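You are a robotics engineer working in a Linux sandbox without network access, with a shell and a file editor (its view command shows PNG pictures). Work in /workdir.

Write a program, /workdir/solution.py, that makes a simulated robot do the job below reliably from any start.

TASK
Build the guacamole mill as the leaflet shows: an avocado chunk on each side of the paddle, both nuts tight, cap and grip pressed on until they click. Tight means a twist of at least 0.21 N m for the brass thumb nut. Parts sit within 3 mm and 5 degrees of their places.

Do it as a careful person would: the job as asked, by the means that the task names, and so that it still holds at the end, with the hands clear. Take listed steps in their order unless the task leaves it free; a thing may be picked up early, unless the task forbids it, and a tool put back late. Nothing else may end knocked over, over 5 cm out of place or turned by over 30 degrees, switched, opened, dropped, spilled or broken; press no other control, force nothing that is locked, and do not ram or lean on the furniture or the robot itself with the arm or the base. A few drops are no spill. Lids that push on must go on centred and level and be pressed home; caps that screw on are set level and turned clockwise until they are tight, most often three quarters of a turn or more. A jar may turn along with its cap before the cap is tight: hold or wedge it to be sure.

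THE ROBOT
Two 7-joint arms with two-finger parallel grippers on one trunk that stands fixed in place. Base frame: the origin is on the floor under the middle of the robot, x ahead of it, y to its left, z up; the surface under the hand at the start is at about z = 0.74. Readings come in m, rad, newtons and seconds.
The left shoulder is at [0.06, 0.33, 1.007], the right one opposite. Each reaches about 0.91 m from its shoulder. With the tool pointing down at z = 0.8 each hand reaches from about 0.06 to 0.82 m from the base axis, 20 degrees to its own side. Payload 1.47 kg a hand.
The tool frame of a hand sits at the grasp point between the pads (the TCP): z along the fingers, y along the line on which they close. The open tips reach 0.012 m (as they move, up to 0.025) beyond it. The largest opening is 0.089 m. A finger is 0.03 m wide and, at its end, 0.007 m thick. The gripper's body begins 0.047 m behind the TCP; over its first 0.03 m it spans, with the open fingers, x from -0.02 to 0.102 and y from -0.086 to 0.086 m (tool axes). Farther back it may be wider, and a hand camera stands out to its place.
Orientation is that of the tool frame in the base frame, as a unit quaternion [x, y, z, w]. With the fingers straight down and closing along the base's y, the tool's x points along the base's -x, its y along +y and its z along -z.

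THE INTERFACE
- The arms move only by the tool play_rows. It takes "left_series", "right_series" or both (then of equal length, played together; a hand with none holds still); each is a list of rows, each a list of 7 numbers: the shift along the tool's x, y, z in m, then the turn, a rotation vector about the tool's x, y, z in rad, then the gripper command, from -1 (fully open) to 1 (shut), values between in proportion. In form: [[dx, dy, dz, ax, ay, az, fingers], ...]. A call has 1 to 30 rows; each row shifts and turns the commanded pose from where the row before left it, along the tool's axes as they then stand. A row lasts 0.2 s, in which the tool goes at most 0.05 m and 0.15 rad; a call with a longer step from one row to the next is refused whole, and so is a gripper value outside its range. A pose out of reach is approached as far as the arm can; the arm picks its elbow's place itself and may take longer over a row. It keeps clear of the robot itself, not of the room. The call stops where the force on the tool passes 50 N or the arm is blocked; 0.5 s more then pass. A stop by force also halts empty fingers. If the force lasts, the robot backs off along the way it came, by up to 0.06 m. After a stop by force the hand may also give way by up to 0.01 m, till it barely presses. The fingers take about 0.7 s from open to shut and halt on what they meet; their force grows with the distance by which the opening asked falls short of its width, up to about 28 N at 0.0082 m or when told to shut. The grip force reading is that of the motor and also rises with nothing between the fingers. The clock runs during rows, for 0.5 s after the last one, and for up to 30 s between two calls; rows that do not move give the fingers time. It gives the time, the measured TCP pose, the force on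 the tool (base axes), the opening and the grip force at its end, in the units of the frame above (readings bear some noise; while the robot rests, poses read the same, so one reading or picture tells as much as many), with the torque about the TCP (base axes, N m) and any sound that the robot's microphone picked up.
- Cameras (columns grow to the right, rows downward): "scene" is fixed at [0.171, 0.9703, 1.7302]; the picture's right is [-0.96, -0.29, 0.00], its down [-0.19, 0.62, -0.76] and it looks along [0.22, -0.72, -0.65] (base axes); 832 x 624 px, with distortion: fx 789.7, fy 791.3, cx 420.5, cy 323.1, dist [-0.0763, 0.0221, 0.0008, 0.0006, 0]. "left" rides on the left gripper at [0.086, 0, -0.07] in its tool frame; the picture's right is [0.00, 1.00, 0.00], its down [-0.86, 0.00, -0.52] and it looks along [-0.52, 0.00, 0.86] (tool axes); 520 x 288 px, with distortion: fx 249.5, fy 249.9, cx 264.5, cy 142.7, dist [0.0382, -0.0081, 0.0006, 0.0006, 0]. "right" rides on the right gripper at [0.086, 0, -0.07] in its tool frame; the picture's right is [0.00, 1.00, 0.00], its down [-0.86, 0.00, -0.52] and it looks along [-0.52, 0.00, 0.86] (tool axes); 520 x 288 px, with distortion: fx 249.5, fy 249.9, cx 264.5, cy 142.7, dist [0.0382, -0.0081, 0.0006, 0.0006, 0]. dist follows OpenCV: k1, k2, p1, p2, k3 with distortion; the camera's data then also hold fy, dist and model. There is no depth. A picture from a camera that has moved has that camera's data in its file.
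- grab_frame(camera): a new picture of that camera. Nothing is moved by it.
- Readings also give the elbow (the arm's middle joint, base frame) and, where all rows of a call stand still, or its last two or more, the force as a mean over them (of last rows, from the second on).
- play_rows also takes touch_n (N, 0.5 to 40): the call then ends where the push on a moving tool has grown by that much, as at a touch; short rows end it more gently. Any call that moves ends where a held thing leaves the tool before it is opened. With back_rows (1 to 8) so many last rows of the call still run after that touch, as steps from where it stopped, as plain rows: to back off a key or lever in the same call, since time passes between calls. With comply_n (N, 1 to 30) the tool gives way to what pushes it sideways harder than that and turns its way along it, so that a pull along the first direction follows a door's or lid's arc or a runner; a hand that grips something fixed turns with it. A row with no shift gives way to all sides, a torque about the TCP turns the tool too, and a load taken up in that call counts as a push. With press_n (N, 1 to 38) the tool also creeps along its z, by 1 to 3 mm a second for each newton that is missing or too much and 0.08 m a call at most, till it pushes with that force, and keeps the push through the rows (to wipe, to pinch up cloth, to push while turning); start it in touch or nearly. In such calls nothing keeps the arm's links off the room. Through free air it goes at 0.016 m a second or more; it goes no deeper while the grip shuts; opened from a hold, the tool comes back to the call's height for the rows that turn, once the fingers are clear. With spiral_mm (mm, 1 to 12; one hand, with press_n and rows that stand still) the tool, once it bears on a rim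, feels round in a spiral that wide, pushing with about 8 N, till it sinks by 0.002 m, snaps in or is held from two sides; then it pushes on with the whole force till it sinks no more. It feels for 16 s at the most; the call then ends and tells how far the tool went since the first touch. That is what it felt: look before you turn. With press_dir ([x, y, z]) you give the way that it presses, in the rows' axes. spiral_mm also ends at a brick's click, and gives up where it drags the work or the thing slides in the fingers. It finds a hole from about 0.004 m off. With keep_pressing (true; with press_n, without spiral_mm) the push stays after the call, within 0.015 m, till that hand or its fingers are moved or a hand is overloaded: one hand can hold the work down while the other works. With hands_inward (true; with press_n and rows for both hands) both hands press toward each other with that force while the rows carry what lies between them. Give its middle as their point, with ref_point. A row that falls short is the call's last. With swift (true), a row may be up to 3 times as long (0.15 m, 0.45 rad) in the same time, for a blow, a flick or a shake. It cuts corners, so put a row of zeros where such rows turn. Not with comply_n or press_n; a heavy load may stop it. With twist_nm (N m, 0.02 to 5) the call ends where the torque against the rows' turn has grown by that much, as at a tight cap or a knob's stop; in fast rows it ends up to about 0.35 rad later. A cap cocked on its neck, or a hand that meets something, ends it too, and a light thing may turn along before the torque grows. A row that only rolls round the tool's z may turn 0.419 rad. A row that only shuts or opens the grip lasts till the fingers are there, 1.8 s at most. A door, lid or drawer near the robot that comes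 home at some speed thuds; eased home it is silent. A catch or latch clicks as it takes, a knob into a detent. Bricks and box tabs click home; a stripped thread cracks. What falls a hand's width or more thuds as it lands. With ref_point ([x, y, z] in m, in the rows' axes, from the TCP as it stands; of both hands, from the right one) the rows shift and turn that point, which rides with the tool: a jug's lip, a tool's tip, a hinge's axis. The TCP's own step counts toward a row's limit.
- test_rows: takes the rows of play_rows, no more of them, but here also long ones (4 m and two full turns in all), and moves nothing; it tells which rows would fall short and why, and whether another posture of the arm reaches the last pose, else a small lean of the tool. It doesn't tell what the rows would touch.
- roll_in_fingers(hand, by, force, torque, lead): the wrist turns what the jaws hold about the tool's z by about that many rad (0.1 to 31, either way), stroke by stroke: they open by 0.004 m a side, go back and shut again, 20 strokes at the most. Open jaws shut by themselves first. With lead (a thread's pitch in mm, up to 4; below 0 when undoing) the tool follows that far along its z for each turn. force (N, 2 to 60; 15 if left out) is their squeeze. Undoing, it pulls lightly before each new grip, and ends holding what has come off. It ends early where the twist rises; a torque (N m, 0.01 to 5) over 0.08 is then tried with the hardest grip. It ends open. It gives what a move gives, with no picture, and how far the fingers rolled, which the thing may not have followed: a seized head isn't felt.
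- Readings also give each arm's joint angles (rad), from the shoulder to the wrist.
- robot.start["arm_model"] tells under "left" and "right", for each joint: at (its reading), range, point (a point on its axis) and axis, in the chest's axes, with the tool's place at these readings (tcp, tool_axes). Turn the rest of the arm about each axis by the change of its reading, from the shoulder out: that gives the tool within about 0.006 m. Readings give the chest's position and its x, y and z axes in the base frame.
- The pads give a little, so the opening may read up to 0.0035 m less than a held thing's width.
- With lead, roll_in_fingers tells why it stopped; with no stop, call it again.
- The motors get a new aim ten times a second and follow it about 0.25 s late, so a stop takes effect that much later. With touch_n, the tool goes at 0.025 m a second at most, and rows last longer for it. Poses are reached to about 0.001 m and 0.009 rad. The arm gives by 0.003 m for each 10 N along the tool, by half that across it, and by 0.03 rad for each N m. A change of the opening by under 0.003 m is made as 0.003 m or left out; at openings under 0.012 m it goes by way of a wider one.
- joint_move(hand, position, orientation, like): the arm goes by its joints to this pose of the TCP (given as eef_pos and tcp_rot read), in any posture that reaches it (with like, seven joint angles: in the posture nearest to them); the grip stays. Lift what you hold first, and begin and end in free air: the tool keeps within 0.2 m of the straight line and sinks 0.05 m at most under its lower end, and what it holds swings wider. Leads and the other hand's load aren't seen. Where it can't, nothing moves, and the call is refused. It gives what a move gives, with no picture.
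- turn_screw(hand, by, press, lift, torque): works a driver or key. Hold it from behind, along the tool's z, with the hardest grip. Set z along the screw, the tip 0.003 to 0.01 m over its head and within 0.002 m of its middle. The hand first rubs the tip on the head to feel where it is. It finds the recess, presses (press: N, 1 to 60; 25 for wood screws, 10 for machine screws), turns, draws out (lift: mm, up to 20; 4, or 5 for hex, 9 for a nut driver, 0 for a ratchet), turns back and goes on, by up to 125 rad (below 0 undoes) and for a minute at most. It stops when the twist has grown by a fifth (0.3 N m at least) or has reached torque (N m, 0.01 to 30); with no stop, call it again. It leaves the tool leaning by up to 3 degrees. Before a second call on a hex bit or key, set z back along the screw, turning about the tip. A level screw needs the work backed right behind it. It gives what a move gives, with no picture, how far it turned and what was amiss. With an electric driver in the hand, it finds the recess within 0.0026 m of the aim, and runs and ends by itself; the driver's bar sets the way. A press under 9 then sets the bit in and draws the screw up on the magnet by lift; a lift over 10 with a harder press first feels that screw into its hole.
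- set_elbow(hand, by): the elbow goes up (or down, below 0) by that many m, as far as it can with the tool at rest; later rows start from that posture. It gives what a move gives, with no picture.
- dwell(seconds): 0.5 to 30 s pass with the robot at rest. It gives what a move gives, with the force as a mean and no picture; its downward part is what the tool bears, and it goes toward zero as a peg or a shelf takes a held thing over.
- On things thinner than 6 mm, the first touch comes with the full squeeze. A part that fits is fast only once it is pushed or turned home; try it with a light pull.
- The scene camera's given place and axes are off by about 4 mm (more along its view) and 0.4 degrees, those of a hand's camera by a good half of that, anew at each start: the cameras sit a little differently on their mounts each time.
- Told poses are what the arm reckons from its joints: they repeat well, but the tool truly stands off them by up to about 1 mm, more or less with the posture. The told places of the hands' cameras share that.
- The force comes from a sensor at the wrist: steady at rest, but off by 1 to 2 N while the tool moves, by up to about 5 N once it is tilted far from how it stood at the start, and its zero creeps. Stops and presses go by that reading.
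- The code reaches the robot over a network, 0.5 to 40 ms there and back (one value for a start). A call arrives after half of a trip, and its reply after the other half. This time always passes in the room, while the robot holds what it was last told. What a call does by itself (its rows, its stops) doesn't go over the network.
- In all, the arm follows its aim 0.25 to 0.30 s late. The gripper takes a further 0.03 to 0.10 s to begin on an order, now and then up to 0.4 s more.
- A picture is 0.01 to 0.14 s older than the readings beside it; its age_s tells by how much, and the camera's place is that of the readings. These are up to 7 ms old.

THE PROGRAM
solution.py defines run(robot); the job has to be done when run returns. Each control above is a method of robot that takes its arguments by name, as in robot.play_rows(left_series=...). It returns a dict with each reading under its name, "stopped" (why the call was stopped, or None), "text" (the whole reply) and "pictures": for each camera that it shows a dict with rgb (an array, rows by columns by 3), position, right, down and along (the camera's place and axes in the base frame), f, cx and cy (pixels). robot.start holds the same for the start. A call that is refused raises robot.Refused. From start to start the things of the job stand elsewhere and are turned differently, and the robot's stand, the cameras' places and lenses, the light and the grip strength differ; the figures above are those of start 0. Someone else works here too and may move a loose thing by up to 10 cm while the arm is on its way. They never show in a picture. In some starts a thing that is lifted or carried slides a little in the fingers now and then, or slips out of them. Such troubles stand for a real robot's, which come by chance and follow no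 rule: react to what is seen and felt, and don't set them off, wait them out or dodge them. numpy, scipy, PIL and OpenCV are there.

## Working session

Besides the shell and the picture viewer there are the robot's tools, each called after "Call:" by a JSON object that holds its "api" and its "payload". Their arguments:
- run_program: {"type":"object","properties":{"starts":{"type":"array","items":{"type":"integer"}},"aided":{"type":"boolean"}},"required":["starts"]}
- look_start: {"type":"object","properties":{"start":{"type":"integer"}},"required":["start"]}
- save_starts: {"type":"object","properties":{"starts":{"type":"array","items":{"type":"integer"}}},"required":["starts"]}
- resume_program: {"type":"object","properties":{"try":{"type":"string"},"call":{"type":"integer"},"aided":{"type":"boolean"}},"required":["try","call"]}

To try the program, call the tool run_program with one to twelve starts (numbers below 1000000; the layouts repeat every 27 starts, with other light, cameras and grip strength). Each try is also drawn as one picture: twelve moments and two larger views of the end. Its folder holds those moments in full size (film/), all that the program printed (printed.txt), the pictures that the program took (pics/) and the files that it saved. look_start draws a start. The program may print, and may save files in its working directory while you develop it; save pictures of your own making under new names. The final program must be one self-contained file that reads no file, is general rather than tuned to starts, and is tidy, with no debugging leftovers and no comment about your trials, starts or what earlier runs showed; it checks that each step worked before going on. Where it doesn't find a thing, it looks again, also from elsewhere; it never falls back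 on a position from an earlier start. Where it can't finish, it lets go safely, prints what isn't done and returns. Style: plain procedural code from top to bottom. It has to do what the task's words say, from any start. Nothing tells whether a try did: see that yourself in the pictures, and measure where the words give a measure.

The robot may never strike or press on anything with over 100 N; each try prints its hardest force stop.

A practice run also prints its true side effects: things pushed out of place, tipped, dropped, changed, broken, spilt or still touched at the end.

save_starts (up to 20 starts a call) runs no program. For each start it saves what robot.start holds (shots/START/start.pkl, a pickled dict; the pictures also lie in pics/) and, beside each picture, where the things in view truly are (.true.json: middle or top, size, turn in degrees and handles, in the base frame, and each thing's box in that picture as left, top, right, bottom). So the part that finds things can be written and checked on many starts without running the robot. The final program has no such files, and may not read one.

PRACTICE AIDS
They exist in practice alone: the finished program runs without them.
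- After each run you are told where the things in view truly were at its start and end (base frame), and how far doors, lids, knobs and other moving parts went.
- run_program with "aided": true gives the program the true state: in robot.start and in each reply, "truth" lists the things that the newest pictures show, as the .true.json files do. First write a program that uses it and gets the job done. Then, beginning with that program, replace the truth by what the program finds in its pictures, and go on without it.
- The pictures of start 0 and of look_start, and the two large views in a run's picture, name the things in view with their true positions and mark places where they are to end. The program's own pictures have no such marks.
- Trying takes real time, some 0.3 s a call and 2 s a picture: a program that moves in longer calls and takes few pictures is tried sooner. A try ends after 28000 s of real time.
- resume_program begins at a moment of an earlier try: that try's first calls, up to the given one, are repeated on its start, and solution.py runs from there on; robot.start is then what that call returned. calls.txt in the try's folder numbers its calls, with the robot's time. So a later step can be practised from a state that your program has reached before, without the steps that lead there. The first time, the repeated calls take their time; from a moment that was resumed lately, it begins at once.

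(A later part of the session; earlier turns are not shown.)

```bash
cd /workdir && cat dev/70_steps.py
```

```text
# ---------------------------------------------------------------- taking a part

def sharpest_rest(kind, spot, views):
    """Of all the ways in which a small part may rest at a spot, the one whose outline follows the edges most closely."""
    poses = [resting(kind, spot, heading, lean, level) for lean, level in KINDS[kind]['rests']
             for heading in np.arange(12 if lean else 1) * np.pi / 6]
    poses = [settle(kind, pose, views, 4, (6, 3, 2))[0] for pose in poses if can_rest(kind, pose)]
    return max([settle(kind, pose, views, 2, (3, 2))[0] for pose in poses], key=lambda pose: sharpness(kind, pose, views))


def seen_at(kind, spot, views):
    """The loose part of a kind that some new pictures show at rest at a spot, or None."""
    notice(views, afresh=kind)
    log('close look', kind, [(round(p['score'], 2), middle_of(p), round(lean_of(p['pose']))) for p in loose(kind)])
    seen = [part for part in loose(kind) if part['score'] > SURE and np.linalg.norm(middle_of(part) - spot) < 0.025]
    part = max(seen, key=lambda part: part['score'], default=None)
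    if part and kind == 'cap':
        part['pose'] = sharpest_rest(kind, middle_of(part), views)
    return part


def lies_otherwise(part, other):
    """Whether two sightings of a part differ by more than the pictures can mistake."""
    apart = np.degrees(np.arccos(min(abs(part['pose'][:3, 2] @ other['pose'][:3, 2]), 1)))
    return apart > (22 if size_of(part['kind']) < 0.04 else 5) or abs(middle_of(part)[2] - middle_of(other)[2]) > 7 * MM


def rather_askew(kind, spot, views, part):
    """In place of the part seen at rest at a spot, if any: one that leans or lies on something, if that shows much better."""
    to_beat = sharpness(kind, part['pose'], views) + 0.15 if part else 0
    log('to beat', round(to_beat, 2))
    if to_beat < PLAIN:
        forget(part)
        found = [other for other in askew_sightings(kind, views, spot, 0.04)
                 if not part or sharpness(kind, other['pose'], views) > to_beat and lies_otherwise(part, other)]
        part = max(found, key=lambda other: other['score'], default=part)
        log('askew', [(round(p['score'], 2), round(sharpness(kind, p['pose'], views), 2), middle_of(p), round(lean_of(p['pose']))) for p in found])
        take_in([part] if part else [])
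    return part if any(part is other for other in loose(kind)) else None


def brightness(view, pose, points):
    return sample(view['image'].mean(2), project(view, apply(pose, points))[None])


def hole_is_misplaced(kind, pose, view):
    """Whether a picture shows the hole of a lying cap or grip at the other end than was thought."""
    facing = unit(view['eye'][:3, 3] - apply(pose, KINDS[kind]['middle'])) @ pose[:3, 2]
    radius, contrast = {'cap': (0.0045, 0.55), 'grip': (0.0075, 0.78)}[kind]
    face = np.vstack([circle(share * radius, KINDS[kind]['height'] * (facing > 0)) for share in (0.2, 0.45, 0.75, 1)])
    dark, bright = np.percentile(brightness(view, pose, face), [10, 75])
    log('hole', kind, 'facing', round(facing, 2), round(dark / bright, 2), round(bright))
    return abs(facing) > 0.3 and (dark < contrast * bright) == (facing > 0)


def right_way_round(part, views):
    """The pose of a part that looks much the same another way round, by what tells the two apart from one end."""
    kind, pose = part['kind'], part['pose']
    view = max(views, key=lambda view: abs(view['eye'][:3, 2] @ pose[:3, 2])) if kind != 'nut' else views[-1]
    end_for_end = pose @ frame(Z * KINDS[kind]['height'], turn(X * np.pi))
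    if kind == 'crank':
        pose = max(pose, pose @ frame(-Y * 0.062, turn(Z * np.pi)), key=lambda pose: brightness(view, pose, PIN_TOP).mean())
    elif kind == 'nut' and abs(pose[2, 2]) > 0.99:
        pose = max(pose, end_for_end, key=lambda pose: settle(kind, pose, [view], 4)[1])
    elif kind in ('cap', 'grip') and lean_of(pose) > 20 and hole_is_misplaced(kind, pose, view):
        pose = end_for_end
    return pose if pose is part['pose'] else settle(kind, pose, views, 3, (5, 3, 2))[0]


def slanting_headings(part):
    """From where to look at a part at a slant: at a nut from its side, at a lying cap or grip from one end."""
    pose = part['pose']
    turns = np.arange(90, 450, 30) if part['kind'] == 'nut' else np.add.outer([0, -15, 15, -30, 30], [0, 180]).ravel()
    small = part['kind'] in ('nut', 'cap', 'grip') and lean_of(pose) > 4
    return np.arctan2(pose[1, 2], pose[0, 2]) + np.radians(turns) if small else None


def close_look(part):
    """Looks from close by at where a loose part was; returns it as it lies now, or None, and the pictures.

    A picture from above does not tell how a small or a doubtful part rests, so these get a slanting one too."""
    kind, spot, size = part['kind'], middle_of(part), size_of(part['kind'])
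    views = [view_of(spot, 0.18 + size / 2, AHEAD if size > 0.2 else None)]
    if part.get('askew'):
        forget(part)
    seen = seen_at(kind, spot, views)
    troubled = part.get('askew') or any(STATE['failed'][kind, hand] for hand in HANDS)
    if (troubled or seen['score'] < PLAIN or size < 0.04) if seen else is_missing(kind):
        spot, first = middle_of(seen or part), dict(seen or {'score': 0})
        views.append(view_of(spot, 0.165 + size / 2, slanting_headings(seen or part), vantages=SLANTING))
        seen = rather_askew(kind, spot, views, seen_at(kind, spot, views))
        if not seen and first['score'] > 0.85 and not troubled:
            seen = first
            take_in([seen])
    if seen:
        seen['pose'] = right_way_round(seen, views)
        log('way round', kind, middle_of(seen), round(lean_of(seen['pose'])), seen['pose'][:3, 2], round(np.degrees(heading_of(seen['pose']))), seen.get('askew'))
    return seen, views


def find(kind, choice=0):
    """Finds a loose part of a kind, a fallen one first, if need be by a search; returns it and some pictures."""
    for shift in (None, (0, 0), (0.06, 0.07), (-0.04, -0.08)):
        if shift:
            search(kind, shift)
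        for _ in range(3):
            known = [part for part in loose(kind) if part['score'] > SURE]
            known.sort(key=lambda part: -1 if part.get('askew') else lean_of(part['pose']))
            part, views = close_look(known[choice % len(known)]) if known else (None, [])
            if part:
                return part, views
    raise Setback(f'no {kind} is to be seen')


def hover_over(part, plan, views):
    """Brings the open hand over a part and looks whether it is still there; returns its pose for the grip."""
    hand, grip, kind = plan['hand'], plan['grip'], part['kind']
    travel(hand, shifted(plan['stand'] @ grip['pose'], Z * HOVER))
    set_opening(hand, plan['opening'])
    if part['placed']:
        return plan['stand']
    view = look(hand)
    guesses = [part['pose']]
    if kind in BATTENS and not part.get('askew'):
        guesses = [shifted(part['pose'], Z * (level - part['pose'][2, 3])) for _, level in KINDS[kind]['rests']]
    pose = max((settle(kind, guess, [view, *views], 2, (6, 3, 2)) for guess in guesses), key=lambda fitted: fitted[1])[0]
    share = fit(kind, pose, [view], (1, 1, 1), (0.3, 0.3, 1), reaches=(4, 3))[1]
    log('hover', kind, round(share, 2), pose[:3, 3] - part['pose'][:3, 3], round(lean_of(pose)))
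    if share < 0.3:
        raise Setback(f'the {kind} is no longer where it was')
    spin = swing(plan['stand'][:3, 2], pose[:3, 2] * np.sign(pose[:3, 2] @ plan['stand'][:3, 2]))
    stand = pose @ inverse(part['pose']) @ plan['stand']
    part['pose'] = pose
    return frame(stand[:3, 3], spin @ plan['stand'][:3, :3]) if KINDS[kind]['turns'] > 2 else stand


def held_pose():
    held = STATE['held']
    return shifted(tool_pose(held['hand']) @ held['pose'], Z * held['higher'])


def tool_for(pose):
    """The tool's pose at which the held part has a pose."""
    return shifted(pose, -Z * STATE['held']['higher']) @ inverse(STATE['held']['pose'])


def check_hold(resting_still=False):
    """Finds in a picture how the held part sits in the fingers, where it may have slid or swung.

    While the part still rests on the bench, this also tells how much higher it is than camera and arm make it out."""
    held = STATE['held']
    view, kind = look(held['hand']), held['part']['kind']
    tool = view['tool']
    pads = apply(tool, Z * (tip_reach(held['width']) - 0.007))
    axes = np.c_[unit(np.cross(tool[:3, 1], Z)), tool[:3, 1], unit(np.cross(np.cross(tool[:3, 1], Z), tool[:3, 1]))]
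    roll = 4 if kind in ('bowl', 'hopper') else 0.4
    before = tool @ held['pose']
    if resting_still:
        fits = [fit(kind, before, [view], (0.3, 0.3, 1.3), (roll, 0.5, 0.4), axes, pads, (5, 3, 2))]
    else:
        fits = [fit(kind, shifted(before, -Z * slid * MM), [view], (0.3, 0.2, 1.5 if slid else 0.6), (roll, 1, 0.4),
                    axes, pads, (5, 3, 2)) for slid in (0, 3, 6, 9)]
        fits.append(fit(kind, before, [view], (1, 0.3, 4), (roll, 5, 0.6), axes, pads, (16, 10, 6, 3, 2)))
    doubts = [0, 0.08, 0.08, 0.08, 0.14 if kind == 'chunk' else 0.08]
    scores = [sharpness(kind, pose, [view]) - doubt for (pose, _), doubt in zip(fits, doubts)]
    pose, share = fits[np.argmax(scores)]
    log('in hand', round(share, 2), (pose - before)[:3, 3] @ axes, np.degrees(turn_of(pose @ inverse(before)) @ axes).round(1), np.round(scores, 2))
    if kind == 'crank':
        pose = fit('keyhole', pose, [view], (1, 1, 0.01), (0.01, 0.01, 0.01), reaches=(4, 3, 2))[0]
    if resting_still:
        held['higher'] = (before - pose)[2, 3]
    held['pose'] = inverse(tool) @ pose
    return share


def close_softly(hand, width):
    """Closes the fingers on a soft part just so far that they bear on it with a few newtons."""
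    for squeeze in SOFT_SQUEEZES:
        set_opening(hand, width + 3 * MM)
        set_opening(hand, width - squeeze)
        stand_still(hand, 2)
        if reading(hand, 'gripper_force') > 1.5:
            return


def seize(part, plan, views=()):
    """Goes down on a part and closes the fingers on it."""
    hand, grip, kind = plan['hand'], plan['grip'], part['kind']
    STATE['plan'] = plan
    stand = hover_over(part, plan, views)
    goal = stand @ grip['pose']
    go(hand, shifted(goal, Z * min(0.045, STATE['aim'][hand][2, 3] - goal[2, 3])), stride=0.01)
    stopped = move(hand, shifted(goal, Z * 0.02), stride=0.004, touch_n=4) or move(hand, goal, stride=0.003, touch_n=4)
    if stopped and tool_pose(hand)[2, 3] > goal[2, 3] + 2 * MM:
        raise Setback(f'the fingers met something on their way to the {kind}')
    if kind == 'chunk':
        close_softly(hand, grip['width'])
    else:
        set_opening(hand, 0)
    width = float(reading(hand, 'width'))
    if abs(width - grip['width']) > 4.5 * MM or width < 0.7 * MM:
        set_opening(hand, plan['opening'])
        raise Setback(f'the fingers did not close on the {kind} as they should')
    miss = inverse(tool_pose(hand)) @ goal
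    in_socket = kind == 'paddle' and lean_of(stand) < 10
    origin = {'pose': stand, 'short': 0, 'catches': {16 * MM: 0.8 * MM} if in_socket else {}, 'rise': HOVER, 'up': Z,
              **({'place': part['place']} if part['placed'] else {})}
    STATE['held'] = {'hand': hand, 'part': part, 'width': grip['width'], 'from': origin, 'seat': origin, 'higher': 0.0,
                     'pose': frame(miss[:3, 3] * [1, 0, 1], turn(turn_of(miss) * Y)) @ inverse(grip['pose'])}
    part['placed'] = False


def take(part, plan, views=()):
    """Seizes a part and lifts it."""
    seize(part, plan, views)
    check_hold(resting_still=True)
    lift(plan['hand'], 0.012, stride=0.004)
    lift(plan['hand'], HOVER - 0.012)


def is_held():
    """Whether the fingers still bear on what they took; for the soft grip on a chunk, a picture may have to tell."""
    hand, kind = STATE['held']['hand'], STATE['held']['part']['kind']
    return reading(hand, 'width') > 0.5 * MM and (reading(hand, 'gripper_force') > 0.6 or kind == 'chunk' and check_hold() > 0.5)


def check_still_held():
    held = STATE['held']
    if not is_held() or reading(held['hand'], 'width') < held['width'] - 6 * MM:
        raise Setback(f"the {held['part']['kind']} has slipped")


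# ---------------------------------------------------------------- setting a part down

def carry_to(seats):
    """Carries the held part to over the handiest of some seats; returns the seat with the part's pose in it."""
    held = STATE['held']
    hand, kind = held['hand'], held['part']['kind']
    for _ in range(3):
        grip = {'pose': inverse(held['pose']), 'width': held['width']}
        _, seat, tool = best_seat(hand, kind, grip, seats, obstacles(held['part']))
        if seat is None:
            raise Setback(f'there is no room to set the {kind} down as it is held')
        goal = tool @ held['pose']
        travel(hand, shifted(tool, Z * seat['rise']))
        held['seat'] = {**seat, 'pose': goal}
        check_still_held()
        if check_hold() < 0.2:
            raise Setback(f'the {kind} does not sit in the fingers as it should')
        if np.linalg.norm(turn_of(grip['pose'] @ held['pose'])) < 0.06:
            return held['seat']
    raise Setback(f'the {kind} keeps shifting in the fingers')


def on_way_in(seat, height):
    """A part's pose at a height on its way into a seat."""
    return shifted(seat['pose'], seat['up'] * height)


def height_over(seat):
    return held_pose()[2, 3] - seat['pose'][2, 3]


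def sink(seat, end, touch):
    """Lowers the held part straight to a height over its seat, slowly where it may catch; returns whether it met something."""
    hand, height, rows = STATE['held']['hand'], height_over(seat), []
    down, goal = -seat['up'] @ STATE['aim'][hand][:3, :3], shifted(STATE['aim'][hand], seat['up'] * (end - height))
    while height > end + 1e-4:
        near = any(-4 * MM < height - catch < 6 * MM for catch in [*seat['catches'], 0])
        step = min(1.3 * MM if near else 4 * MM, height - end)
        rows.append([*(down * step).tolist(), 0, 0, 0, STATE['fingers'][hand]])
        height -= step
    stopped = play(hand, rows, touch_n=touch)
    note_aim(hand, goal, stopped)
    return bool(stopped)


def push_on_part():
    """The force on the held part, beyond what the tool bore with it in free air."""
    return reading(STATE['held']['hand'], 'ft_force') - STATE['held']['weight']


def peck_in(seat, play_room, lever):
    """Taps the held part down at the likeliest spots not yet tried, till it goes in; its seat then lies there.

    With a lever, the distance from the part's middle at which it has to fit, its turn is searched too."""
    hand, pose = STATE['held']['hand'], held_pose()
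    start = shifted(STATE['aim'][hand], Z * (tool_pose(hand) - STATE['aim'][hand])[2, 3])
    axes = np.c_[np.cross(unit(start[:3, 1] * [1, 1, 0]), Z), unit(start[:3, 1] * [1, 1, 0]), Z]
    across_hole, turned = np.linspace(-4.5, 4.5, 31) * MM, np.linspace(-1.6, 1.6, 9) * MM if lever else [0]
    spots = np.stack(np.meshgrid(across_hole, across_hole, turned), -1).reshape(-1, 3)
< truncated lines 294-330 >
...3], touched)
        check_still_held()
        if height < enough or stalls and height < min(enough + 6 * MM, last_catch - 5 * MM):
            return touched or push_on_part()[2] > 2.5
        stalls, lowest = (stalls + 1) * (height > lowest - 1.5 * MM), min(lowest, height)
        catch = min(seat['catches'], key=lambda catch: abs(height - catch), default=np.inf)
        on_ledge = kind in ON_RODS and abs((held_pose() - placed('base')[0]['pose'])[2, 3] - ROD_LEDGE) < 3 * MM
        if stalls and abs(height - catch) < 3.5 * MM:
            peck_in(seat, seat['catches'][catch], LEVERS.get(kind, 0) * (catch == last_catch))
        elif stalls > 1 and on_ledge:
            peck_in(seat, 0.7 * MM, LEVERS.get(kind, 0))
        elif stalls and seat['catches']:
            wiggle_down(min(height - end, 0.006))
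    raise Setback(f'the {kind} does not go into its place')


def line_up(seat, height):
    """Lowers the held part to a height over its seat in short steps, and takes up what the arm strays from its aim."""
    hand = STATE['held']['hand']
    for rest in (0.004, 0.002, 0):
        go(hand, on_way_in(seat, height + rest) @ inverse(held_pose()) @ STATE['aim'][hand], stride=0.002)
        log('line', held_pose()[:3, 3] - seat['pose'][:3, 3], np.degrees(turn_of(held_pose() @ inverse(seat['pose']))))


def is_on_rod():
    """Whether something holds the spacer in the fingers from the side."""
    hand, along = STATE['held']['hand'], placed('base')[0]['pose'][:3, 1]
    start = STATE['aim'][hand]
    for way in (2, -2, 3.5, -3.5):
        if np.linalg.norm(push_on_part()[:2]) > 1.3:
            break
        go(hand, shifted(start, along * way * MM), stride=0.002)
    held_aside = np.linalg.norm(push_on_part()[:2]) > 1.3
    log('rod', push_on_part(), way)
    if STATE['aim'][hand] is not start:
        go(hand, start, stride=0.002)
    return held_aside


def lower_into(seat):
    """Lowers the held part into its seat. The bridge goes onto the paddle's shaft first, and with it to the rods."""
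    held = STATE['held']
    hand, kind, top = held['hand'], held['part']['kind'], max([0.002, *seat['catches']])
    go(hand, *[tool_for(on_way_in(seat, top + height)) for height in (0.016, 0.01)], stride=0.004, touch_n=8)
    held['weight'] = reading(hand, 'ft_force')
    if 'place' not in seat:
        slide_down(seat, 0 if seat['short'] else -2.5 * MM, 5 * MM)
        return
    line_up(seat, top + 3 * MM)
    if kind == 'bridge':
        to_rods = (placed('deck')[0]['pose'] - seat['pose'])[:3, 3] * [1, 1, 0]
        slide_down(seat, 0.043, 0.045)
        line_up(seat, 0.037)
        slide_down(seat, 0.0315, 0.033)
        go(hand, shifted(STATE['aim'][hand], to_rods), stride=0.001)
    end = 0 if seat['short'] else 2 * MM if kind == 'grip' else -6 * MM
    borne = slide_down(seat, end, LOW_ENOUGH.get(kind, 3.5) * MM)
    if end < 0 and not borne or 'spacer' in kind and not is_on_rod():
        raise Setback(f'the {kind} meets nothing where it should go')
    if kind == 'nut' and height_over(seat) < 3 * MM:
        raise Setback('the nut slides down the rod without taking its thread')


def hang_crank():
    """Gives the crank, once it is in the mill, the lean with which it hangs there; cap and grip go with it."""
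    for crank in placed('crank'):
        sag = CRANK_SAGS[any(cap.get('fast') for cap in placed('cap'))]
        crank['pose'] = frame(crank['pose'][:3, 3], turn(Z * heading_of(crank['pose'])) @ turn(X * sag))
        for part in placed('grip') + placed('cap'):
            part['pose'] = places(part['kind'])[0]


def let_go(seat):
    """Opens the fingers a little and draws the hand straight up."""
    held = STATE['held']
    hand, part, pose = held['hand'], held['part'], held_pose()
    felt = is_held() and not seat['short'] and part['kind'] not in ('nut', 'cap', 'grip')
    set_opening(hand, release_opening(held['width']))
    axes = seat['pose'][:3, :3] @ turn(-Y * seat.get('tilt', 0))
    part['pose'] = frame([*pose[:2, 3], seat['pose'][2, 3] - seat['short']], axes)
    part.update(placed='place' in seat, place=seat.get('place'), score=1.0, hand=hand, felt=felt, home=False)
    STATE.update(held=None, plan=None)
    hang_crank()
    lift(hand, 0.02, stride=0.005)
    lift(hand, max(seat['rise'] - 0.02, 0.001), stride=0.02)


def set_aside(part):
    """Moves a loose part to a free spot where it is easy to take."""
    found, views = close_look(part)
    plan = found and plan_aside(found)
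    if not plan:
        raise Setback(f"there is no way to move the {part['kind']} aside")
    log('aside', part['kind'], plan['hand'], round(plan['cost'], 2), plan['opening'])
    take(found, plan, views)
    seat = carry_to(plan['seats'])
    lower_into(seat)
    let_go(seat)


def draw_out():
    """Raises the held part out of the seat for which it was meant, with a wiggle where it binds."""
    hand, seat = STATE['held']['hand'], STATE['held']['seat']
    for _ in range(5):
        rest = seat['rise'] - height_over(seat)
        if rest < 2 * MM or not move(hand, shifted(STATE['aim'][hand], seat['up'] * rest), stride=0.004, touch_n=6):
            return
        wiggle_down(-0.006)


def put_back():
    """Returns the held part to where it was taken."""
    held = STATE['held']
    hand, seat = held['hand'], held['from']
    draw_out()
    check_hold()
    if np.linalg.norm((held_pose() - seat['pose'])[:2, 3]) > 0.005:
        travel(hand, tool_for(shifted(seat['pose'], Z * HOVER)))
    go(hand, tool_for(shifted(seat['pose'], Z * 0.025)), stride=0.008)
    held['weight'] = reading(hand, 'ft_force')
    attempt(slide_down, seat, -MM, 5 * MM)
    let_go(seat)


# ---------------------------------------------------------------- making parts fast

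def clicked():
    return 'snap' in STATE['heard'] or 'click' in STATE['heard']


def roll(hand, turns, pitch):
    """Turns the nut between the fingers; returns whether the twist has risen to that of a tight nut."""
    reply = command('roll_in_fingers', hand=hand, by=float(turns * 2 * np.pi), force=20, torque=TIGHT, lead=pitch / MM)
    STATE['aim'][hand], stopped = tool_pose(hand), reply['stopped'] or ''
    if 'nothing' in stopped:
        raise Setback('the nut is not between the fingers')
    return 'twist' in stopped


def screw_down(seat):
    """Turns the held nut down its thread till it is tight; one that binds early is backed off and started anew."""
    hand, backed_off = STATE['held']['hand'], False
    for _ in range(8):
        turns = height_over(seat) / THREAD
        tight = roll(hand, np.clip(turns + 0.3, 1.5, 4.9), THREAD if turns > 0.5 else 0.01 * THREAD)
        log('screwed', round(height_over(seat), 4))
        peek(hand)
        if tight and (height_over(seat) < 2.5 * MM or backed_off):
            return
        if tight:
            backed_off = True
            roll(hand, -1, -THREAD)
    raise Setback('the nut does not get tight')


def press_home():
    """Presses the held cap down till it clicks."""
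    hand = STATE['held']['hand']
    for force in (13, 20, 30):
        if not clicked():
            stand_still(hand, 3, press_n=force, press_dir=(-tool_pose(hand)[2, :3]).tolist())
    if not clicked():
        raise Setback('the cap does not click')


def straighten(seat):
    """Turns the held crank to and fro through its play, which brings it and the paddle in line with the bridge."""
    hand, pose = STATE['held']['hand'], held_pose()
    heading = wrap(heading_of(placed('bridge')[0]['pose']), np.pi)
    off = heading - heading_of(pose)
    go(hand, *[nudged(STATE['aim'][hand], pose[:3, 3], np.eye(3), [0, 0, 0, 0, 0, off + side * np.copysign(CRANK_PLAY, off)])
               for side in (1, -1, 0)], stride=0.001)
    seat['pose'][:3, :3] = placed('paddle')[0]['pose'][:3, :3] = turn(Z * heading)


def fasten(seat):
    """Screws down the held nut, straightens the held crank or presses on the held cap."""
    part = STATE['held']['part']
    if part['kind'] == 'nut':
        screw_down(seat)
    elif part['kind'] == 'crank':
        straighten(seat)
    elif part['kind'] == 'cap':
        press_home()
    part['fast'] = part['kind'] == 'nut' or clicked()


def plan_squeeze():
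    """The hand and the level tool pose with one finger under the crank's end and the other well over the grip."""
    place, points = places('grip')[0], obstacles(*placed('crank'), *placed('grip'))
    wide, narrow = SQUEEZE_OPENINGS[[0, -1]]
    ways = [turn(Z * np.radians(heading)) @ place[:3, 0] for heading in (0, -10, 10, -20, 20, -30, 30, -40, 40)]
    lows = [frame(apply(place, [0, aside, 0.014]) - way * (tip_reach(narrow) - 0.007), np.c_[np.cross(up, way), up, way])
            for way in ways for aside in (0.005, 0.008) for up in (Z, -Z)]
    goals = [shifted(low, Z * (wide - narrow) / 2) for low in lows]
    gaps = np.array([min(gap_to(points, pose @ frame(-Z * back), hand_boxes(opening))
                         for pose, opening in ((low, narrow), (goal, wide)) for back in (0, 0.01, 0.02))
                     for low, goal in zip(lows, goals)])
    plans = []
    for rank, hand in enumerate(HANDS):
        costs = judge(hand, [goal @ frame(-Z * 0.05) for goal in goals], [wide], obstacles(), 0.04)
        costs[(gaps < MM) | ~postures(hand, lows)[1]] = np.inf
        costs += np.arange(len(goals)) / 30 + rank
        plans.append((costs.min(), hand, goals[costs.argmin()]))
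    cost, hand, goal = min(plans, key=lambda plan: plan[0])
    if not np.isfinite(cost):
        raise Setback('no hand gets round the end of the crank')
    return hand, goal


def squeeze_grip(part):
    """Presses the grip onto its pin between two fingers, since the crank would give way to a push from above."""
    part['home'] = placed('crank')[0]['home'] = False
    hand, goal = plan_squeeze()
    travel(hand, goal @ frame(-Z * 0.05))
    set_opening(hand, SQUEEZE_OPENINGS[0])
    go(hand, goal @ frame(-Z * 0.027), stride=0.008)
    go(hand, shifted(STATE['aim'][hand], Z * (goal[2, 3] - tool_pose(hand)[2, 3])))
    STATE['heard'] = ''
    if not move(hand, STATE['aim'][hand] @ frame(Z * 0.027), stride=0.003, touch_n=2.5):
        peek(hand)
        for before, opening in zip(SQUEEZE_OPENINGS, SQUEEZE_OPENINGS[1:]):
            set_opening(hand, opening)
            lift(hand, (opening - before) / 2)
        set_opening(hand, 0)
        stand_still(hand, 3)
        peek(hand)
        set_opening(hand, SQUEEZE_OPENINGS[-1])
    go(hand, STATE['aim'][hand] @ frame(-Z * 0.05), stride=0.005)
    part['fast'] = clicked()
    if not part['fast']:
        raise Setback('the grip does not click')


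# ---------------------------------------------------------------- looking at the mill

def uncovered(part, view):
    """A picture with the outlines of the parts that sit over a placed part."""
    later = [*PLACES][['base', *PLACES].index(part['kind']):]
    above = [other for kind in later if kind not in ('paddle', 'sieve') for other in placed(kind)]
    return {**view, 'hidden': [outline(view, corners(body_of(other)))[3] for other in above]}


def carry_along(part, pose):
    """Gives a placed part a new pose. The plates go with the rods, so all that is built moves with them;
    cap and grip move with the crank."""
    change = pose @ inverse(part['pose'])
    along = ['base', *PLACES] if part['kind'] in ('base', 'deck', 'bridge') else ['cap', 'grip'] * (part['kind'] == 'crank')
    for other in STATE['parts']:
        if other is part or other['placed'] and other['kind'] in along:
            other['pose'] = change @ other['pose']


def measure(part, view):
    """Finds where a placed part sits; returns the share of its outline that shows."""
    spin = 4 if KINDS[part['kind']]['turns'] < 3 else 0.01
    if part['kind'] == 'paddle' and placed('bridge'):
        pose, share = fit('shaft', part['pose'], [view], (2, 2, 0.01), (0.01, 0.01, 0.01), reaches=(5, 3, 2))
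    else:
        doubt = [uncovered(part, view)], (3, 3, 0.2), (0.02, 0.02, spin)
        pose, share = fit(part['kind'], part['pose'], *doubt, reaches=(8, 5, 3, 2))
        if share < 0.4 and part['kind'] in ('paddle', 'crank'):
            guesses = [nudged(part['pose'], part['pose'][:3, 3], np.eye(3), np.r_[np.zeros(5), np.radians(angle)])
                       for angle in range(-176, 180, 8)]
            turned = max((fit(part['kind'], guess, *doubt) for guess in guesses), key=lambda fitted: fitted[1])
            pose, share = turned if turned[1] > share + 0.2 else (pose, share)
    log('measure', part['kind'], round(share, 2), pose[:3, 3], pose[:3, 3] - part['pose'][:3, 3], round(np.degrees(heading_of(pose)), 1))
    if share > SEEN:
        carry_along(part, pose)
        part['seen by'] = view['hand']
    return share


def find_mill_again(plate, view):
    """Searches a picture for the mill's big plate round where it was. A part that was let go last may have stayed behind."""
    fresh = [(part, part['pose']) for kind in ('bowl', 'chunk', 'long spacer', 'short spacer')
             for part in placed(kind) if not part['home']]
    shifts, doubt, found = np.linspace(-0.105, 0.105, 7), ((20, 20, 0.2), (0.02, 0.02, 8)), [(plate['pose'], 0.45)]
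    guesses = [nudged(plate['pose'], plate['pose'][:3, 3], np.eye(3), [x, y, 0, 0, 0, spin])
               for x in shifts for y in shifts for spin in np.radians(np.linspace(-48, 48, 9))]
    rough = [fit(plate['kind'], guess, [view], *doubt, reaches=(16, 6)) for guess in guesses]
    for guess, _ in sorted(rough, key=lambda fitted: -fitted[1])[:30]:
        carry_along(plate, guess)
        found.append(fit(plate['kind'], guess, [uncovered(plate, view)], *doubt))
    carry_along(plate, max(found, key=lambda fitted: fitted[1])[0])
    log('mill again', round(max(f[1] for f in found), 2), plate['pose'][:3, 3] - found[0][0][:3, 3], round(np.degrees(heading_of(plate['pose'])), 1))
    for part, before in fresh:
        part['pose'] = max(part['pose'], before, key=lambda pose: fit(part['kind'], pose, [view], (3, 3, 1), (1, 1, 3))[1])


def inspect(hand, kinds, heading=0):
    """Looks at the mill from above; measures its plates, the paddle or the crank, and the placed parts of some kinds."""
    plate = (placed('deck') or placed('base'))[0]
    for count in range(3):
        view = view_of(apply((placed('bridge') or [plate])[0]['pose'], Z * 0.02), 0.22, heading + AHEAD, hand)
        plate['score'] = measure(plate, view)
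        if plate['score'] > 0.55:
            break
        if count == 2:
            raise Setback('the mill is not to be seen where it was')
        find_mill_again(plate, view_of(apply(plate['pose'], Z * 0.02), 0.36, count * np.pi / 2 + AHEAD, hand))
    kinds = {*kinds, 'bridge', 'crank' if placed('crank') else 'paddle'} - {plate['kind']}
    for kind in sorted(kinds, key=['base', 'bridge', *PLACES].index):
        for part in placed(kind):
            part['score'] = measure(part, view)
```

```bash
cd /workdir && cat dev/62_survey.py dev/66_seats.py; cat dev/z.py; ls runs/040_start430/pics | tail -130 | grep png | tr '\n' ' '
```

```text
# ---------------------------------------------------------------- looking over the bench

# Places for the camera over the bench, in the axes of the mill's base: hand, x, y and heading.
LOOKOUTS = (('right', -0.13, -0.05, 1.57), ('right', -0.02, -0.2, 1.57), ('right', -0.13, -0.3, -1.57),
            ('right', 0.03, -0.36, -1.57), ('left', -0.13, 0.36, 1.57), ('left', -0.07, 0.2, -1.57))


def overhead(place, heading):
    """The tool's pose with its camera at a place and looking straight down."""
    axes = pointing_down(heading, CAMERA_DIP)
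    return frame(place - axes @ CAMERA_MOUNT[:3, 3], axes)


def find_base():
    """Raises the hands, finds the mill's base and returns the pictures taken."""
    pictures = STATE['robot'].start['pictures']
    views = [make_view(hand, pictures[hand], FULL_OPENING, STATE['mount'][hand]) for hand in HANDS]
    for hand in HANDS:
        if STATE['aim'][hand][2, 3] < 1.07:
            lift(hand, 1.08 - STATE['aim'][hand][2, 3], stride=0.025)
    swing_to('left', PARKED['left'], postures('left', [PARKED['left']])[0][0])
    for place in ([0.5, -0.08, 1.22], [0.45, -0.25, 1.22], [0.45, 0.08, 1.22]):
        goal = overhead(place, np.pi / 2)
        swing_to('right', goal, postures('right', [goal])[0][0])
        views.append(look('right'))
        for part in sort_out(sightings('base', views) + sightings('deck', views), []):
            if part['kind'] == 'base' and part['score'] > 0.5:
                part.update(pose=part['pose'] @ frame(axes=turn(Z * np.pi * (part['pose'][0, 0] < 0))), placed=True)
                STATE['parts'], STATE['bench'] = [part], part['pose']
                return views[2:]
    raise Setback('the base of the mill is not to be seen')


def find_leaflet(views):
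    """Finds the leaflet behind the mill, so that the hands keep clear of it: where its sheet covers most paper and least wood."""
    pixels = np.stack(np.meshgrid(np.arange(3, 520, 5), np.arange(3, 288, 5)), -1)
    gains = np.ravel([sample(clear_pixels(view) * (likeness(view, 'paper') - 0.2), pixels) for view in views])
    ways = np.vstack([rays(view, pixels).reshape(-1, 3) for view in views])
    eyes = np.repeat([view['eye'][:3, 3] for view in views], pixels[..., 0].size, 0)
    ends, found = np.arange(-0.42, 0.42, 0.005), []
    for x in np.arange(0.1, 0.29, 0.006):
        for heading in np.arange(-0.44, 0.45, 0.02):
            pose = STATE['bench'] @ frame([x, 0, TABLE_TOP - BOARD_TOP], turn(Z * heading))
            sheet = pose @ LEAFLET_LEAN
            eye, way = apply(inverse(sheet), eyes), ways @ sheet[:3, :3]
            hits = eye - way * eye[:, :1] / np.maximum(way[:, :1], 1e-6)
            on = (eye[:, 0] < 0) & (hits[:, 2] > 0) & (hits[:, 2] < LEAFLET_HEIGHT)
            strips = np.histogram(hits[on, 1], ends, weights=gains[on])[0]
            sums = np.convolve(strips, np.ones(round(LEAFLET_WIDTH / 0.005)), 'valid')
            found.append((sums.max(), pose @ frame(Y * (ends[sums.argmax()] + LEAFLET_WIDTH / 2))))
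    pose = fit('leaflet', max(found, key=lambda pair: pair[0])[1], views, (8, 8, 0.1), (0.1, 0.1, 3))[0]
    STATE['parts'].append({'kind': 'leaflet', 'pose': pose, 'score': 1.0, 'placed': True})


def loose(kind=None):
    held = STATE['held'] and STATE['held']['part']
    return [part for part in STATE['parts'] if not part['placed'] and part is not held and kind in (None, part['kind'])]


def placed(kind):
    return [part for part in STATE['parts'] if part['placed'] and part['kind'] == kind]


def forget(part):
    STATE['parts'] = [other for other in STATE['parts'] if other is not part]


def is_missing(kind):
    return len(placed(kind)) + sum(part['score'] > SURE for part in loose(kind)) < KINDS[kind]['count']


def take_in(found):
    """Keeps the best set of the loose parts and some new sightings."""
    parts = loose()
    others = [part for part in STATE['parts'] if not any(part is one for one in parts)]
    STATE['parts'] = others + sort_out(parts + found, others)


def notice(views, afresh=None):
    """Brings the loose parts up to date with new pictures; looks anew for those in doubt, and for one kind."""
    for view in views:
        view.pop('clear', None)
    for part in loose():
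        points = body_of(part)[::5]
        seen = [view for view in views if sample(clear_pixels(view), project(view, points)[None]).mean() > 0.6
                and unit(view['eye'][:3, 3] - points[0])[2] > 0.5]
        if seen:
            pose, part['score'] = settle(part['kind'], part['pose'], seen, 3, (5, 3, 2))
            part['pose'] = pose if part['score'] > SURE else part['pose']
    take_in([part for kind in KINDS if is_missing(kind) or kind == afresh for part in sightings(kind, views)])


def survey(shift=(0, 0)):
    """Takes pictures of the whole bench from above."""
    views = []
    for hand, x, y, heading in LOOKOUTS:
        goal = overhead(apply(STATE['bench'], [x + shift[0], y + shift[1], 0.39]), heading)
        if postures(hand, [goal])[1][0]:
            travel(hand, goal)
            set_opening(hand, FULL_OPENING)
            views.append(look(hand))
    return views


def search_round(kind, spot):
    """Looks for a kind of part round a spot, from above and from two sides, however it lies and on whatever."""
    views = [view_of(spot, 0.27)] + [view_of(spot, 0.27, AHEAD + side, vantages=SLANTING) for side in (-1.6, 1.6)]
    notice(views, afresh=kind)
    if is_missing(kind):
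        take_in(askew_sightings(kind, views, spot, 0.2))
    log('search round', kind, [(round(p['score'], 2), middle_of(p), round(lean_of(p['pose'])), p.get('askew')) for p in loose(kind)])


def search(kind, shift=(0, 0)):
    """Looks over the whole bench for a kind of part; for one that stays missing, also in any pose and on the mill."""
    views = survey(shift)
    notice(views, afresh=kind)
    if is_missing(kind):
        take_in(askew_sightings(kind, views))
    if is_missing(kind):
        search_round(kind, apply((placed('deck') or placed('base'))[0]['pose'], Z * 0.02))
    log('search', kind, [(round(p['score'], 2), middle_of(p), round(lean_of(p['pose'])), p.get('askew')) for p in loose(kind)])


def take_stock():
    """Finds the base, the leaflet and the parts, and with their help the true mounts of the cameras."""
    views = find_base() + survey()
    find_leaflet(views)
    notice(views)
    marks = [part for part in STATE['parts']
             if part['score'] > 0.6 and lean_of(part['pose']) < 2 and part['kind'] not in ('leaflet', 'crank')]
    for hand in HANDS:
        own = [view for view in views if view['hand'] == hand]
        STATE['mount'][hand] = calibrate(own, marks) if own else STATE['mount'][hand]
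    for part in loose() + placed('base'):
        part['pose'] = settle(part['kind'], part['pose'], views, 2, (3, 2))[0]
        length, spots = BATTENS.get(part['kind'], (0, ()))
        on_board = shifted(part['pose'], Z * (BOARD_TOP - part['pose'][2, 3]))
        STATE['battens'] += [apply(on_board, slab(length, 12, 0, 9, y=y, spacing=3)) for y in spots]


# ---------------------------------------------------------------- the places in the mill

RODS_AT = [(0, -92), (0, 92)]
# For each kind, in the leaflet's order: the part that shows where it goes, its spots on that part, its height there,
# and the heights above its place at which it may catch on the way down, each with the play that it has (all in mm).
PLACES = {
    'long spacer': ('base', RODS_AT, 22, {177: 0.8}),
    'bowl': ('base', [(0, 0)], 22, {5: 1.2}),
    'deck': ('base', [(0, 0)], 97, {102: 0.8}),
    'hopper': ('deck', [(0, 0)], -6, {18: 1.2}),
    'sieve': ('hopper', [(0, 0)], 3.5, {15: 1.2}),
    'paddle': ('sieve', [(0, 0)], 3.5, {16: 0.8}),
    'chunk': ('paddle', [(27.5, 0), (-27.5, 0)], 0, {}),
    'short spacer': ('deck', RODS_AT, 12, {90: 0.8}),
    'bridge': ('paddle', [(0, 0)], 71, {57: 2, 47: 1.2, 35.5: 0.7, 31: 0.8}),
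    'nut': ('bridge', RODS_AT, 14, {16: 0.8}),
    'crank': ('paddle', [(0, 0)], 106, {22: 0.9, 12: 0.7}),
    'grip': ('crank', [(0, -62)], 12, {20: 0.8}),
    'cap': ('crank', [(0, 0)], 12, {10: 0.8}),
}
ON_RODS = ('long spacer', 'deck', 'short spacer', 'bridge')
# For parts that fit only when rightly turned: how far from their middle a turn takes up their play.
LEVERS = {'deck': ROD_Y, 'bridge': ROD_Y, 'crank': 0.016}
PECKS = 45
# From how far over their places some parts may be let go, where the hand has no room lower down (mm).
DROPS = {'long spacer': (0, 20, 40, 60), 'short spacer': (0, 20, 40, 60), 'chunk': (2, 5, 9, 16, 20, 25, 30)}
# A chunk that has swung in the fingers may be let go a little tilted (rad).
TILTS = {'chunk': (0, -0.09, 0.09)}
# The heights over their places under which parts have found their way in, to be let go, turned or pressed (mm).
LOW_ENOUGH = {'bowl': 2.2, 'chunk': 8, 'nut': 11, 'cap': 4, 'grip': 6}
THREAD, TIGHT = 1.25 * MM, 0.3
# The crank hangs on the shaft's key by so much, without and with the cap, and turns on it by so much to either side (rad).
CRANK_SAGS, CRANK_PLAY = (0.087, 0.06), 0.05
SOFT_SQUEEZES = MM * np.array([2, 2.6, 3.2])
HOVER = 0.06
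# The openings by which the fingers come down on the grip, with the lower one staying just under the crank.
SQUEEZE_OPENINGS = MM * np.array([74, 70, 66, 62, 58])
# The room that the mill takes up as it grows.
MILL = np.vstack([slab(150, 230, 0, 109, spacing=12), lathe((64, 109), (64, 157)), slab(30, 220, 109, 199, spacing=12)])


def places(kind):
    """The poses of a kind of part in the finished mill."""
    guide, spots, z, _ = PLACES[kind]
    pose = placed(guide)[0]['pose']
    pointer = placed({'chunk': 'paddle', 'crank': 'paddle', 'nut': 'bridge'}.get(kind, 'deck')) or placed('base')
    level = turn(Z * wrap(heading_of(pointer[0]['pose']), np.pi))
    axes = pose[:3, :3] if guide == 'crank' else level
    if kind == 'chunk':
        pose = shifted(pose, (placed('deck')[0]['pose'] - pose)[:3, 3] * [0.5, 0.5, 0])
    return [frame(pose[:3, 3] + axes @ [x * MM, y * MM, z * MM], axes if kind == 'grip' else level @ turn(Z * np.pi * (x < 0)))
            for x, y in spots]


def free_seats(kind, but=None):
    """Where a part may be let go: at a place that no other has taken, or, where it can slide home, some way above it."""
    seats = []
    for index, pose in enumerate(places(kind)):
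        if not any(part['place'] == index and part is not but for part in placed(kind)):
            for short in np.multiply(DROPS.get(kind, [0]), MM):
                catches = {height * MM - short: room * MM for height, room in PLACES[kind][3].items()}
                rise = max([0.016 if kind == 'nut' else 0.04 - short, *catches]) + 0.018
                seats += [{'place': index, 'pose': shifted(pose, Z * short) @ frame(axes=turn(Y * tilt)), 'short': short,
                           'tilt': tilt, 'catches': catches, 'rise': rise, 'up': pose[:3, 2],
                           'cost': short * (5 if catches else 300) + 35 * abs(tilt)} for tilt in TILTS.get(kind, [0])]
    return seats


def serving_hands():
    """The hands that reach over the middle of the mill."""
    over = frame(apply(placed('base')[0]['pose'], Z * 0.26), pointing_down(0))
    return [hand for hand in HANDS if postures(hand, [over])[1][0]] or HANDS


def pick_cost(hand, kind, pose, points):
    """What it would cost to take a part with a pose in a grip that brings it to its place or turns it up."""
    lean = 90 * round(lean_of(pose) / 90)
    grips = TURNING_UP.get((kind, lean), GRIPS[kind][:6])
    turns = symmetries(kind, flips=True)[::2 if KINDS[kind]['turns'] > 2 and lean != 90 else 1]
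    tools = [pose @ one @ grip['pose'] for grip in grips for one in turns]
    tools, width = [tool for tool in tools if tool[2, 2] < -0.45], GRIPS[kind][0]['width']
    return judge(hand, tools, [width + 0.012, width], points, HOVER).min() if tools else np.inf


def spare_leans(kind, lean):
    """The leans in degrees with which a part may be set down, from the lean that it has.

    The paddle cannot stand on the bench, so it lies on hub and tip. A chunk that is let go tilted falls onto its flat."""
    if kind == 'paddle':
        return (94.6,)
    if kind == 'chunk' and lean > 70:
        return (44, 136) if lean > 110 else (-25,)
    return (0,) if lean < 70 else (0, 90) if lean < 135 else (90, 180)


def spare_seats(part):
    """Free spots on the bench where a part may be set down, as near to upright as it can, and be taken again with ease."""
    kind, found = part['kind'], []
    others = np.vstack([obstacles(part), apply(placed('base')[0]['pose'], MILL)])
    taken = cKDTree(np.vstack([others[others[:, 2] > BOARD_TOP + 2 * MM], *map(body_of, loose())])[:, :2])
    spots = apply(STATE['bench'], np.stack(np.meshgrid(np.arange(-0.21, 0.24, 0.01), np.arange(-0.5, 0.51, 0.01), [0]), -1))
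    spots = spots.reshape(-1, 3)
    hands = serving_hands()
    reach = np.min([np.linalg.norm(spots[:, :2] - SHOULDERS[hand], axis=1) for hand in hands], 0)
    spots = spots[(reach > 0.26) & (reach < 0.66) & (taken.query(spots[:, :2])[0] > 0.03)]
    for lean in spare_leans(kind, lean_of(part['pose'])):
        for heading in np.arange(4 if lean % 180 else max(1, 4 // KINDS[kind]['turns'])) * np.pi / 2:
            shape = resting(kind, np.zeros(3), heading, lean, 0)
            plan = np.unique(np.round(apply(shape, KINDS[kind]['body'])[:, :2] / 0.008), axis=0) * 0.008
            points = spots[:, None] + np.c_[plan, np.zeros(len(plan))]
            room, beyond = taken.query(points[..., :2], distance_upper_bound=0.1)[0].min(1), off_board(points)
            costs = np.linalg.norm(spots - middle_of(part), axis=1) + 6 * np.exp(-room / 0.03)
            to_edges = apply(inverse(STATE['bench']), points)[..., :2].min(1) - [TABLE_EDGE + 0.025, WALL + 0.06]
            costs[(room < 0.016) | (beyond.max(1) > -0.006) & (beyond.min(1) < 0.015) | (to_edges.min(1) < 0)] = np.inf
            for _ in range(6):
                spot, cost = spots[costs.argmin()], costs.min()
                costs[np.linalg.norm(spots - spot, axis=1) < 0.06] = np.inf
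                pose = shifted(shape, [*spot[:2], ground(spot)])
                hand = min(hands, key=lambda hand: np.linalg.norm(spot[:2] - SHOULDERS[hand]))
                if np.isfinite(cost):
                    cost += pick_cost(hand, kind, pose if lean > 45 else resting(kind, spot, heading, 0, ground(spot)), others)
                    cost += abs(lean) / (8 if kind in ('nut', 'cap', 'chunk') else 30)
                found += [(cost, pose)] if np.isfinite(cost) else []
    return [{'pose': shifted(pose, Z * short), 'short': short, 'catches': {}, 'rise': HOVER, 'up': Z, 'cost': cost + 100 * short}
            for cost, pose in sorted(found, key=lambda pair: pair[0])[:30]
            for short in ((0, 0.005, 0.009, 0.012) if kind in ('nut', 'cap', 'bridge', 'paddle', 'chunk') else (0,))]


def plan_aside(part, *without):
    return plan_pick(part, GRIPS[part['kind']] + ROUGH_GRIPS.get(part['kind'], []), spare_seats(part), *without)


def first_to_move(part, plan_for):
    """The loose neighbour of a part without which there would be a plan for it, or None."""
    near = cKDTree(body_of(part))
    gaps = [(near.query(body_of(other))[0].min(), other) for other in loose() if other is not part]
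    for gap, other in sorted(gaps, key=lambda pair: pair[0])[:3]:
        if gap < 0.07 and plan_for(other) and plan_aside(other):
            return other
    return None


def movable(part):
    """A part, if it can be set aside; else the neighbour that has to go before it, or None."""
    return part if plan_aside(part) else first_to_move(part, lambda other: plan_aside(part, other))


def in_the_way(part):
    """Which part to set aside, if there is no way to bring a part straight to its place: a neighbour or the part itself."""
    seats = free_seats(part['kind'])
    return first_to_move(part, lambda other: plan_pick(part, GRIPS[part['kind']], seats, other)) or movable(part)


def under_deck():
    """A loose part to set aside, lest one should be out of reach under the deck's edge, or None."""
    deck = cKDTree(apply(places('deck')[0], DECK)[:, :2])
    under = [part for part in loose() if part['kind'] != 'deck' and deck.query(body_of(part)[:, :2])[0].min() < 0.042]
    return next(filter(None, map(movable, under)), None)
exec(open('/workdir/dev/tool.py').read())
import re
def looks(run,a,b):
    return [int(m[1]) for m in re.finditer(r'#(\d+) look',open(f'runs/{run}/log.txt').read()) if a<=int(m[1])<=b]
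def zoom(run,n,kind,scale=3,pad=30,model=True):
    v=at(run,n); im=show(v,scale); H=STATE['held']
    P=[(v['tool']@H['pose'] if H and p is H['part'] else p['pose']) for p in STATE['parts'] if p['kind']==kind]
    if model:
        for p in P: draw(im,v,kind,p,scale)
    c=crop(im,v,kind,P[0],scale,pad); cv2.putText(c,str(n),(3,14),0,0.5,(0,255,255),1); return c
335_left.png 340_right.png 344_right.png 349_right.png 354_right.png 363_right.png 375_right.png 381_right.png 387_right.png 394_right.png 401_right.png 413_right.png 418_right.png 424_right.png 431_right.png 441_right.png 453_right.png 457_right.png 464_right.png 469_right.png 475_right.png 488_right.png 492_right.png 497_right.png 502_right.png 511_right.png 527_right.png 531_right.png 534_right.png 539_right.png 543_right.png 548_right.png 550_right.png 555_right.png 557_right.png 561_left.png 563_left.png 566_right.png 568_right.png 570_right.png 572_right.png 574_right.png 576_right.png 580_right.png 585_right.png 587_right.png 591_right.png 595_right.png 597_right.png 601_right.png 605_right.png 607_right.png 611_right.png 616_right.png 618_right.png 622_right.png 626_right.png 628_right.png 632_right.png 636_right.png 638_right.png 643_right.png 647_right.png 649_right.png 653_right.png 
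```

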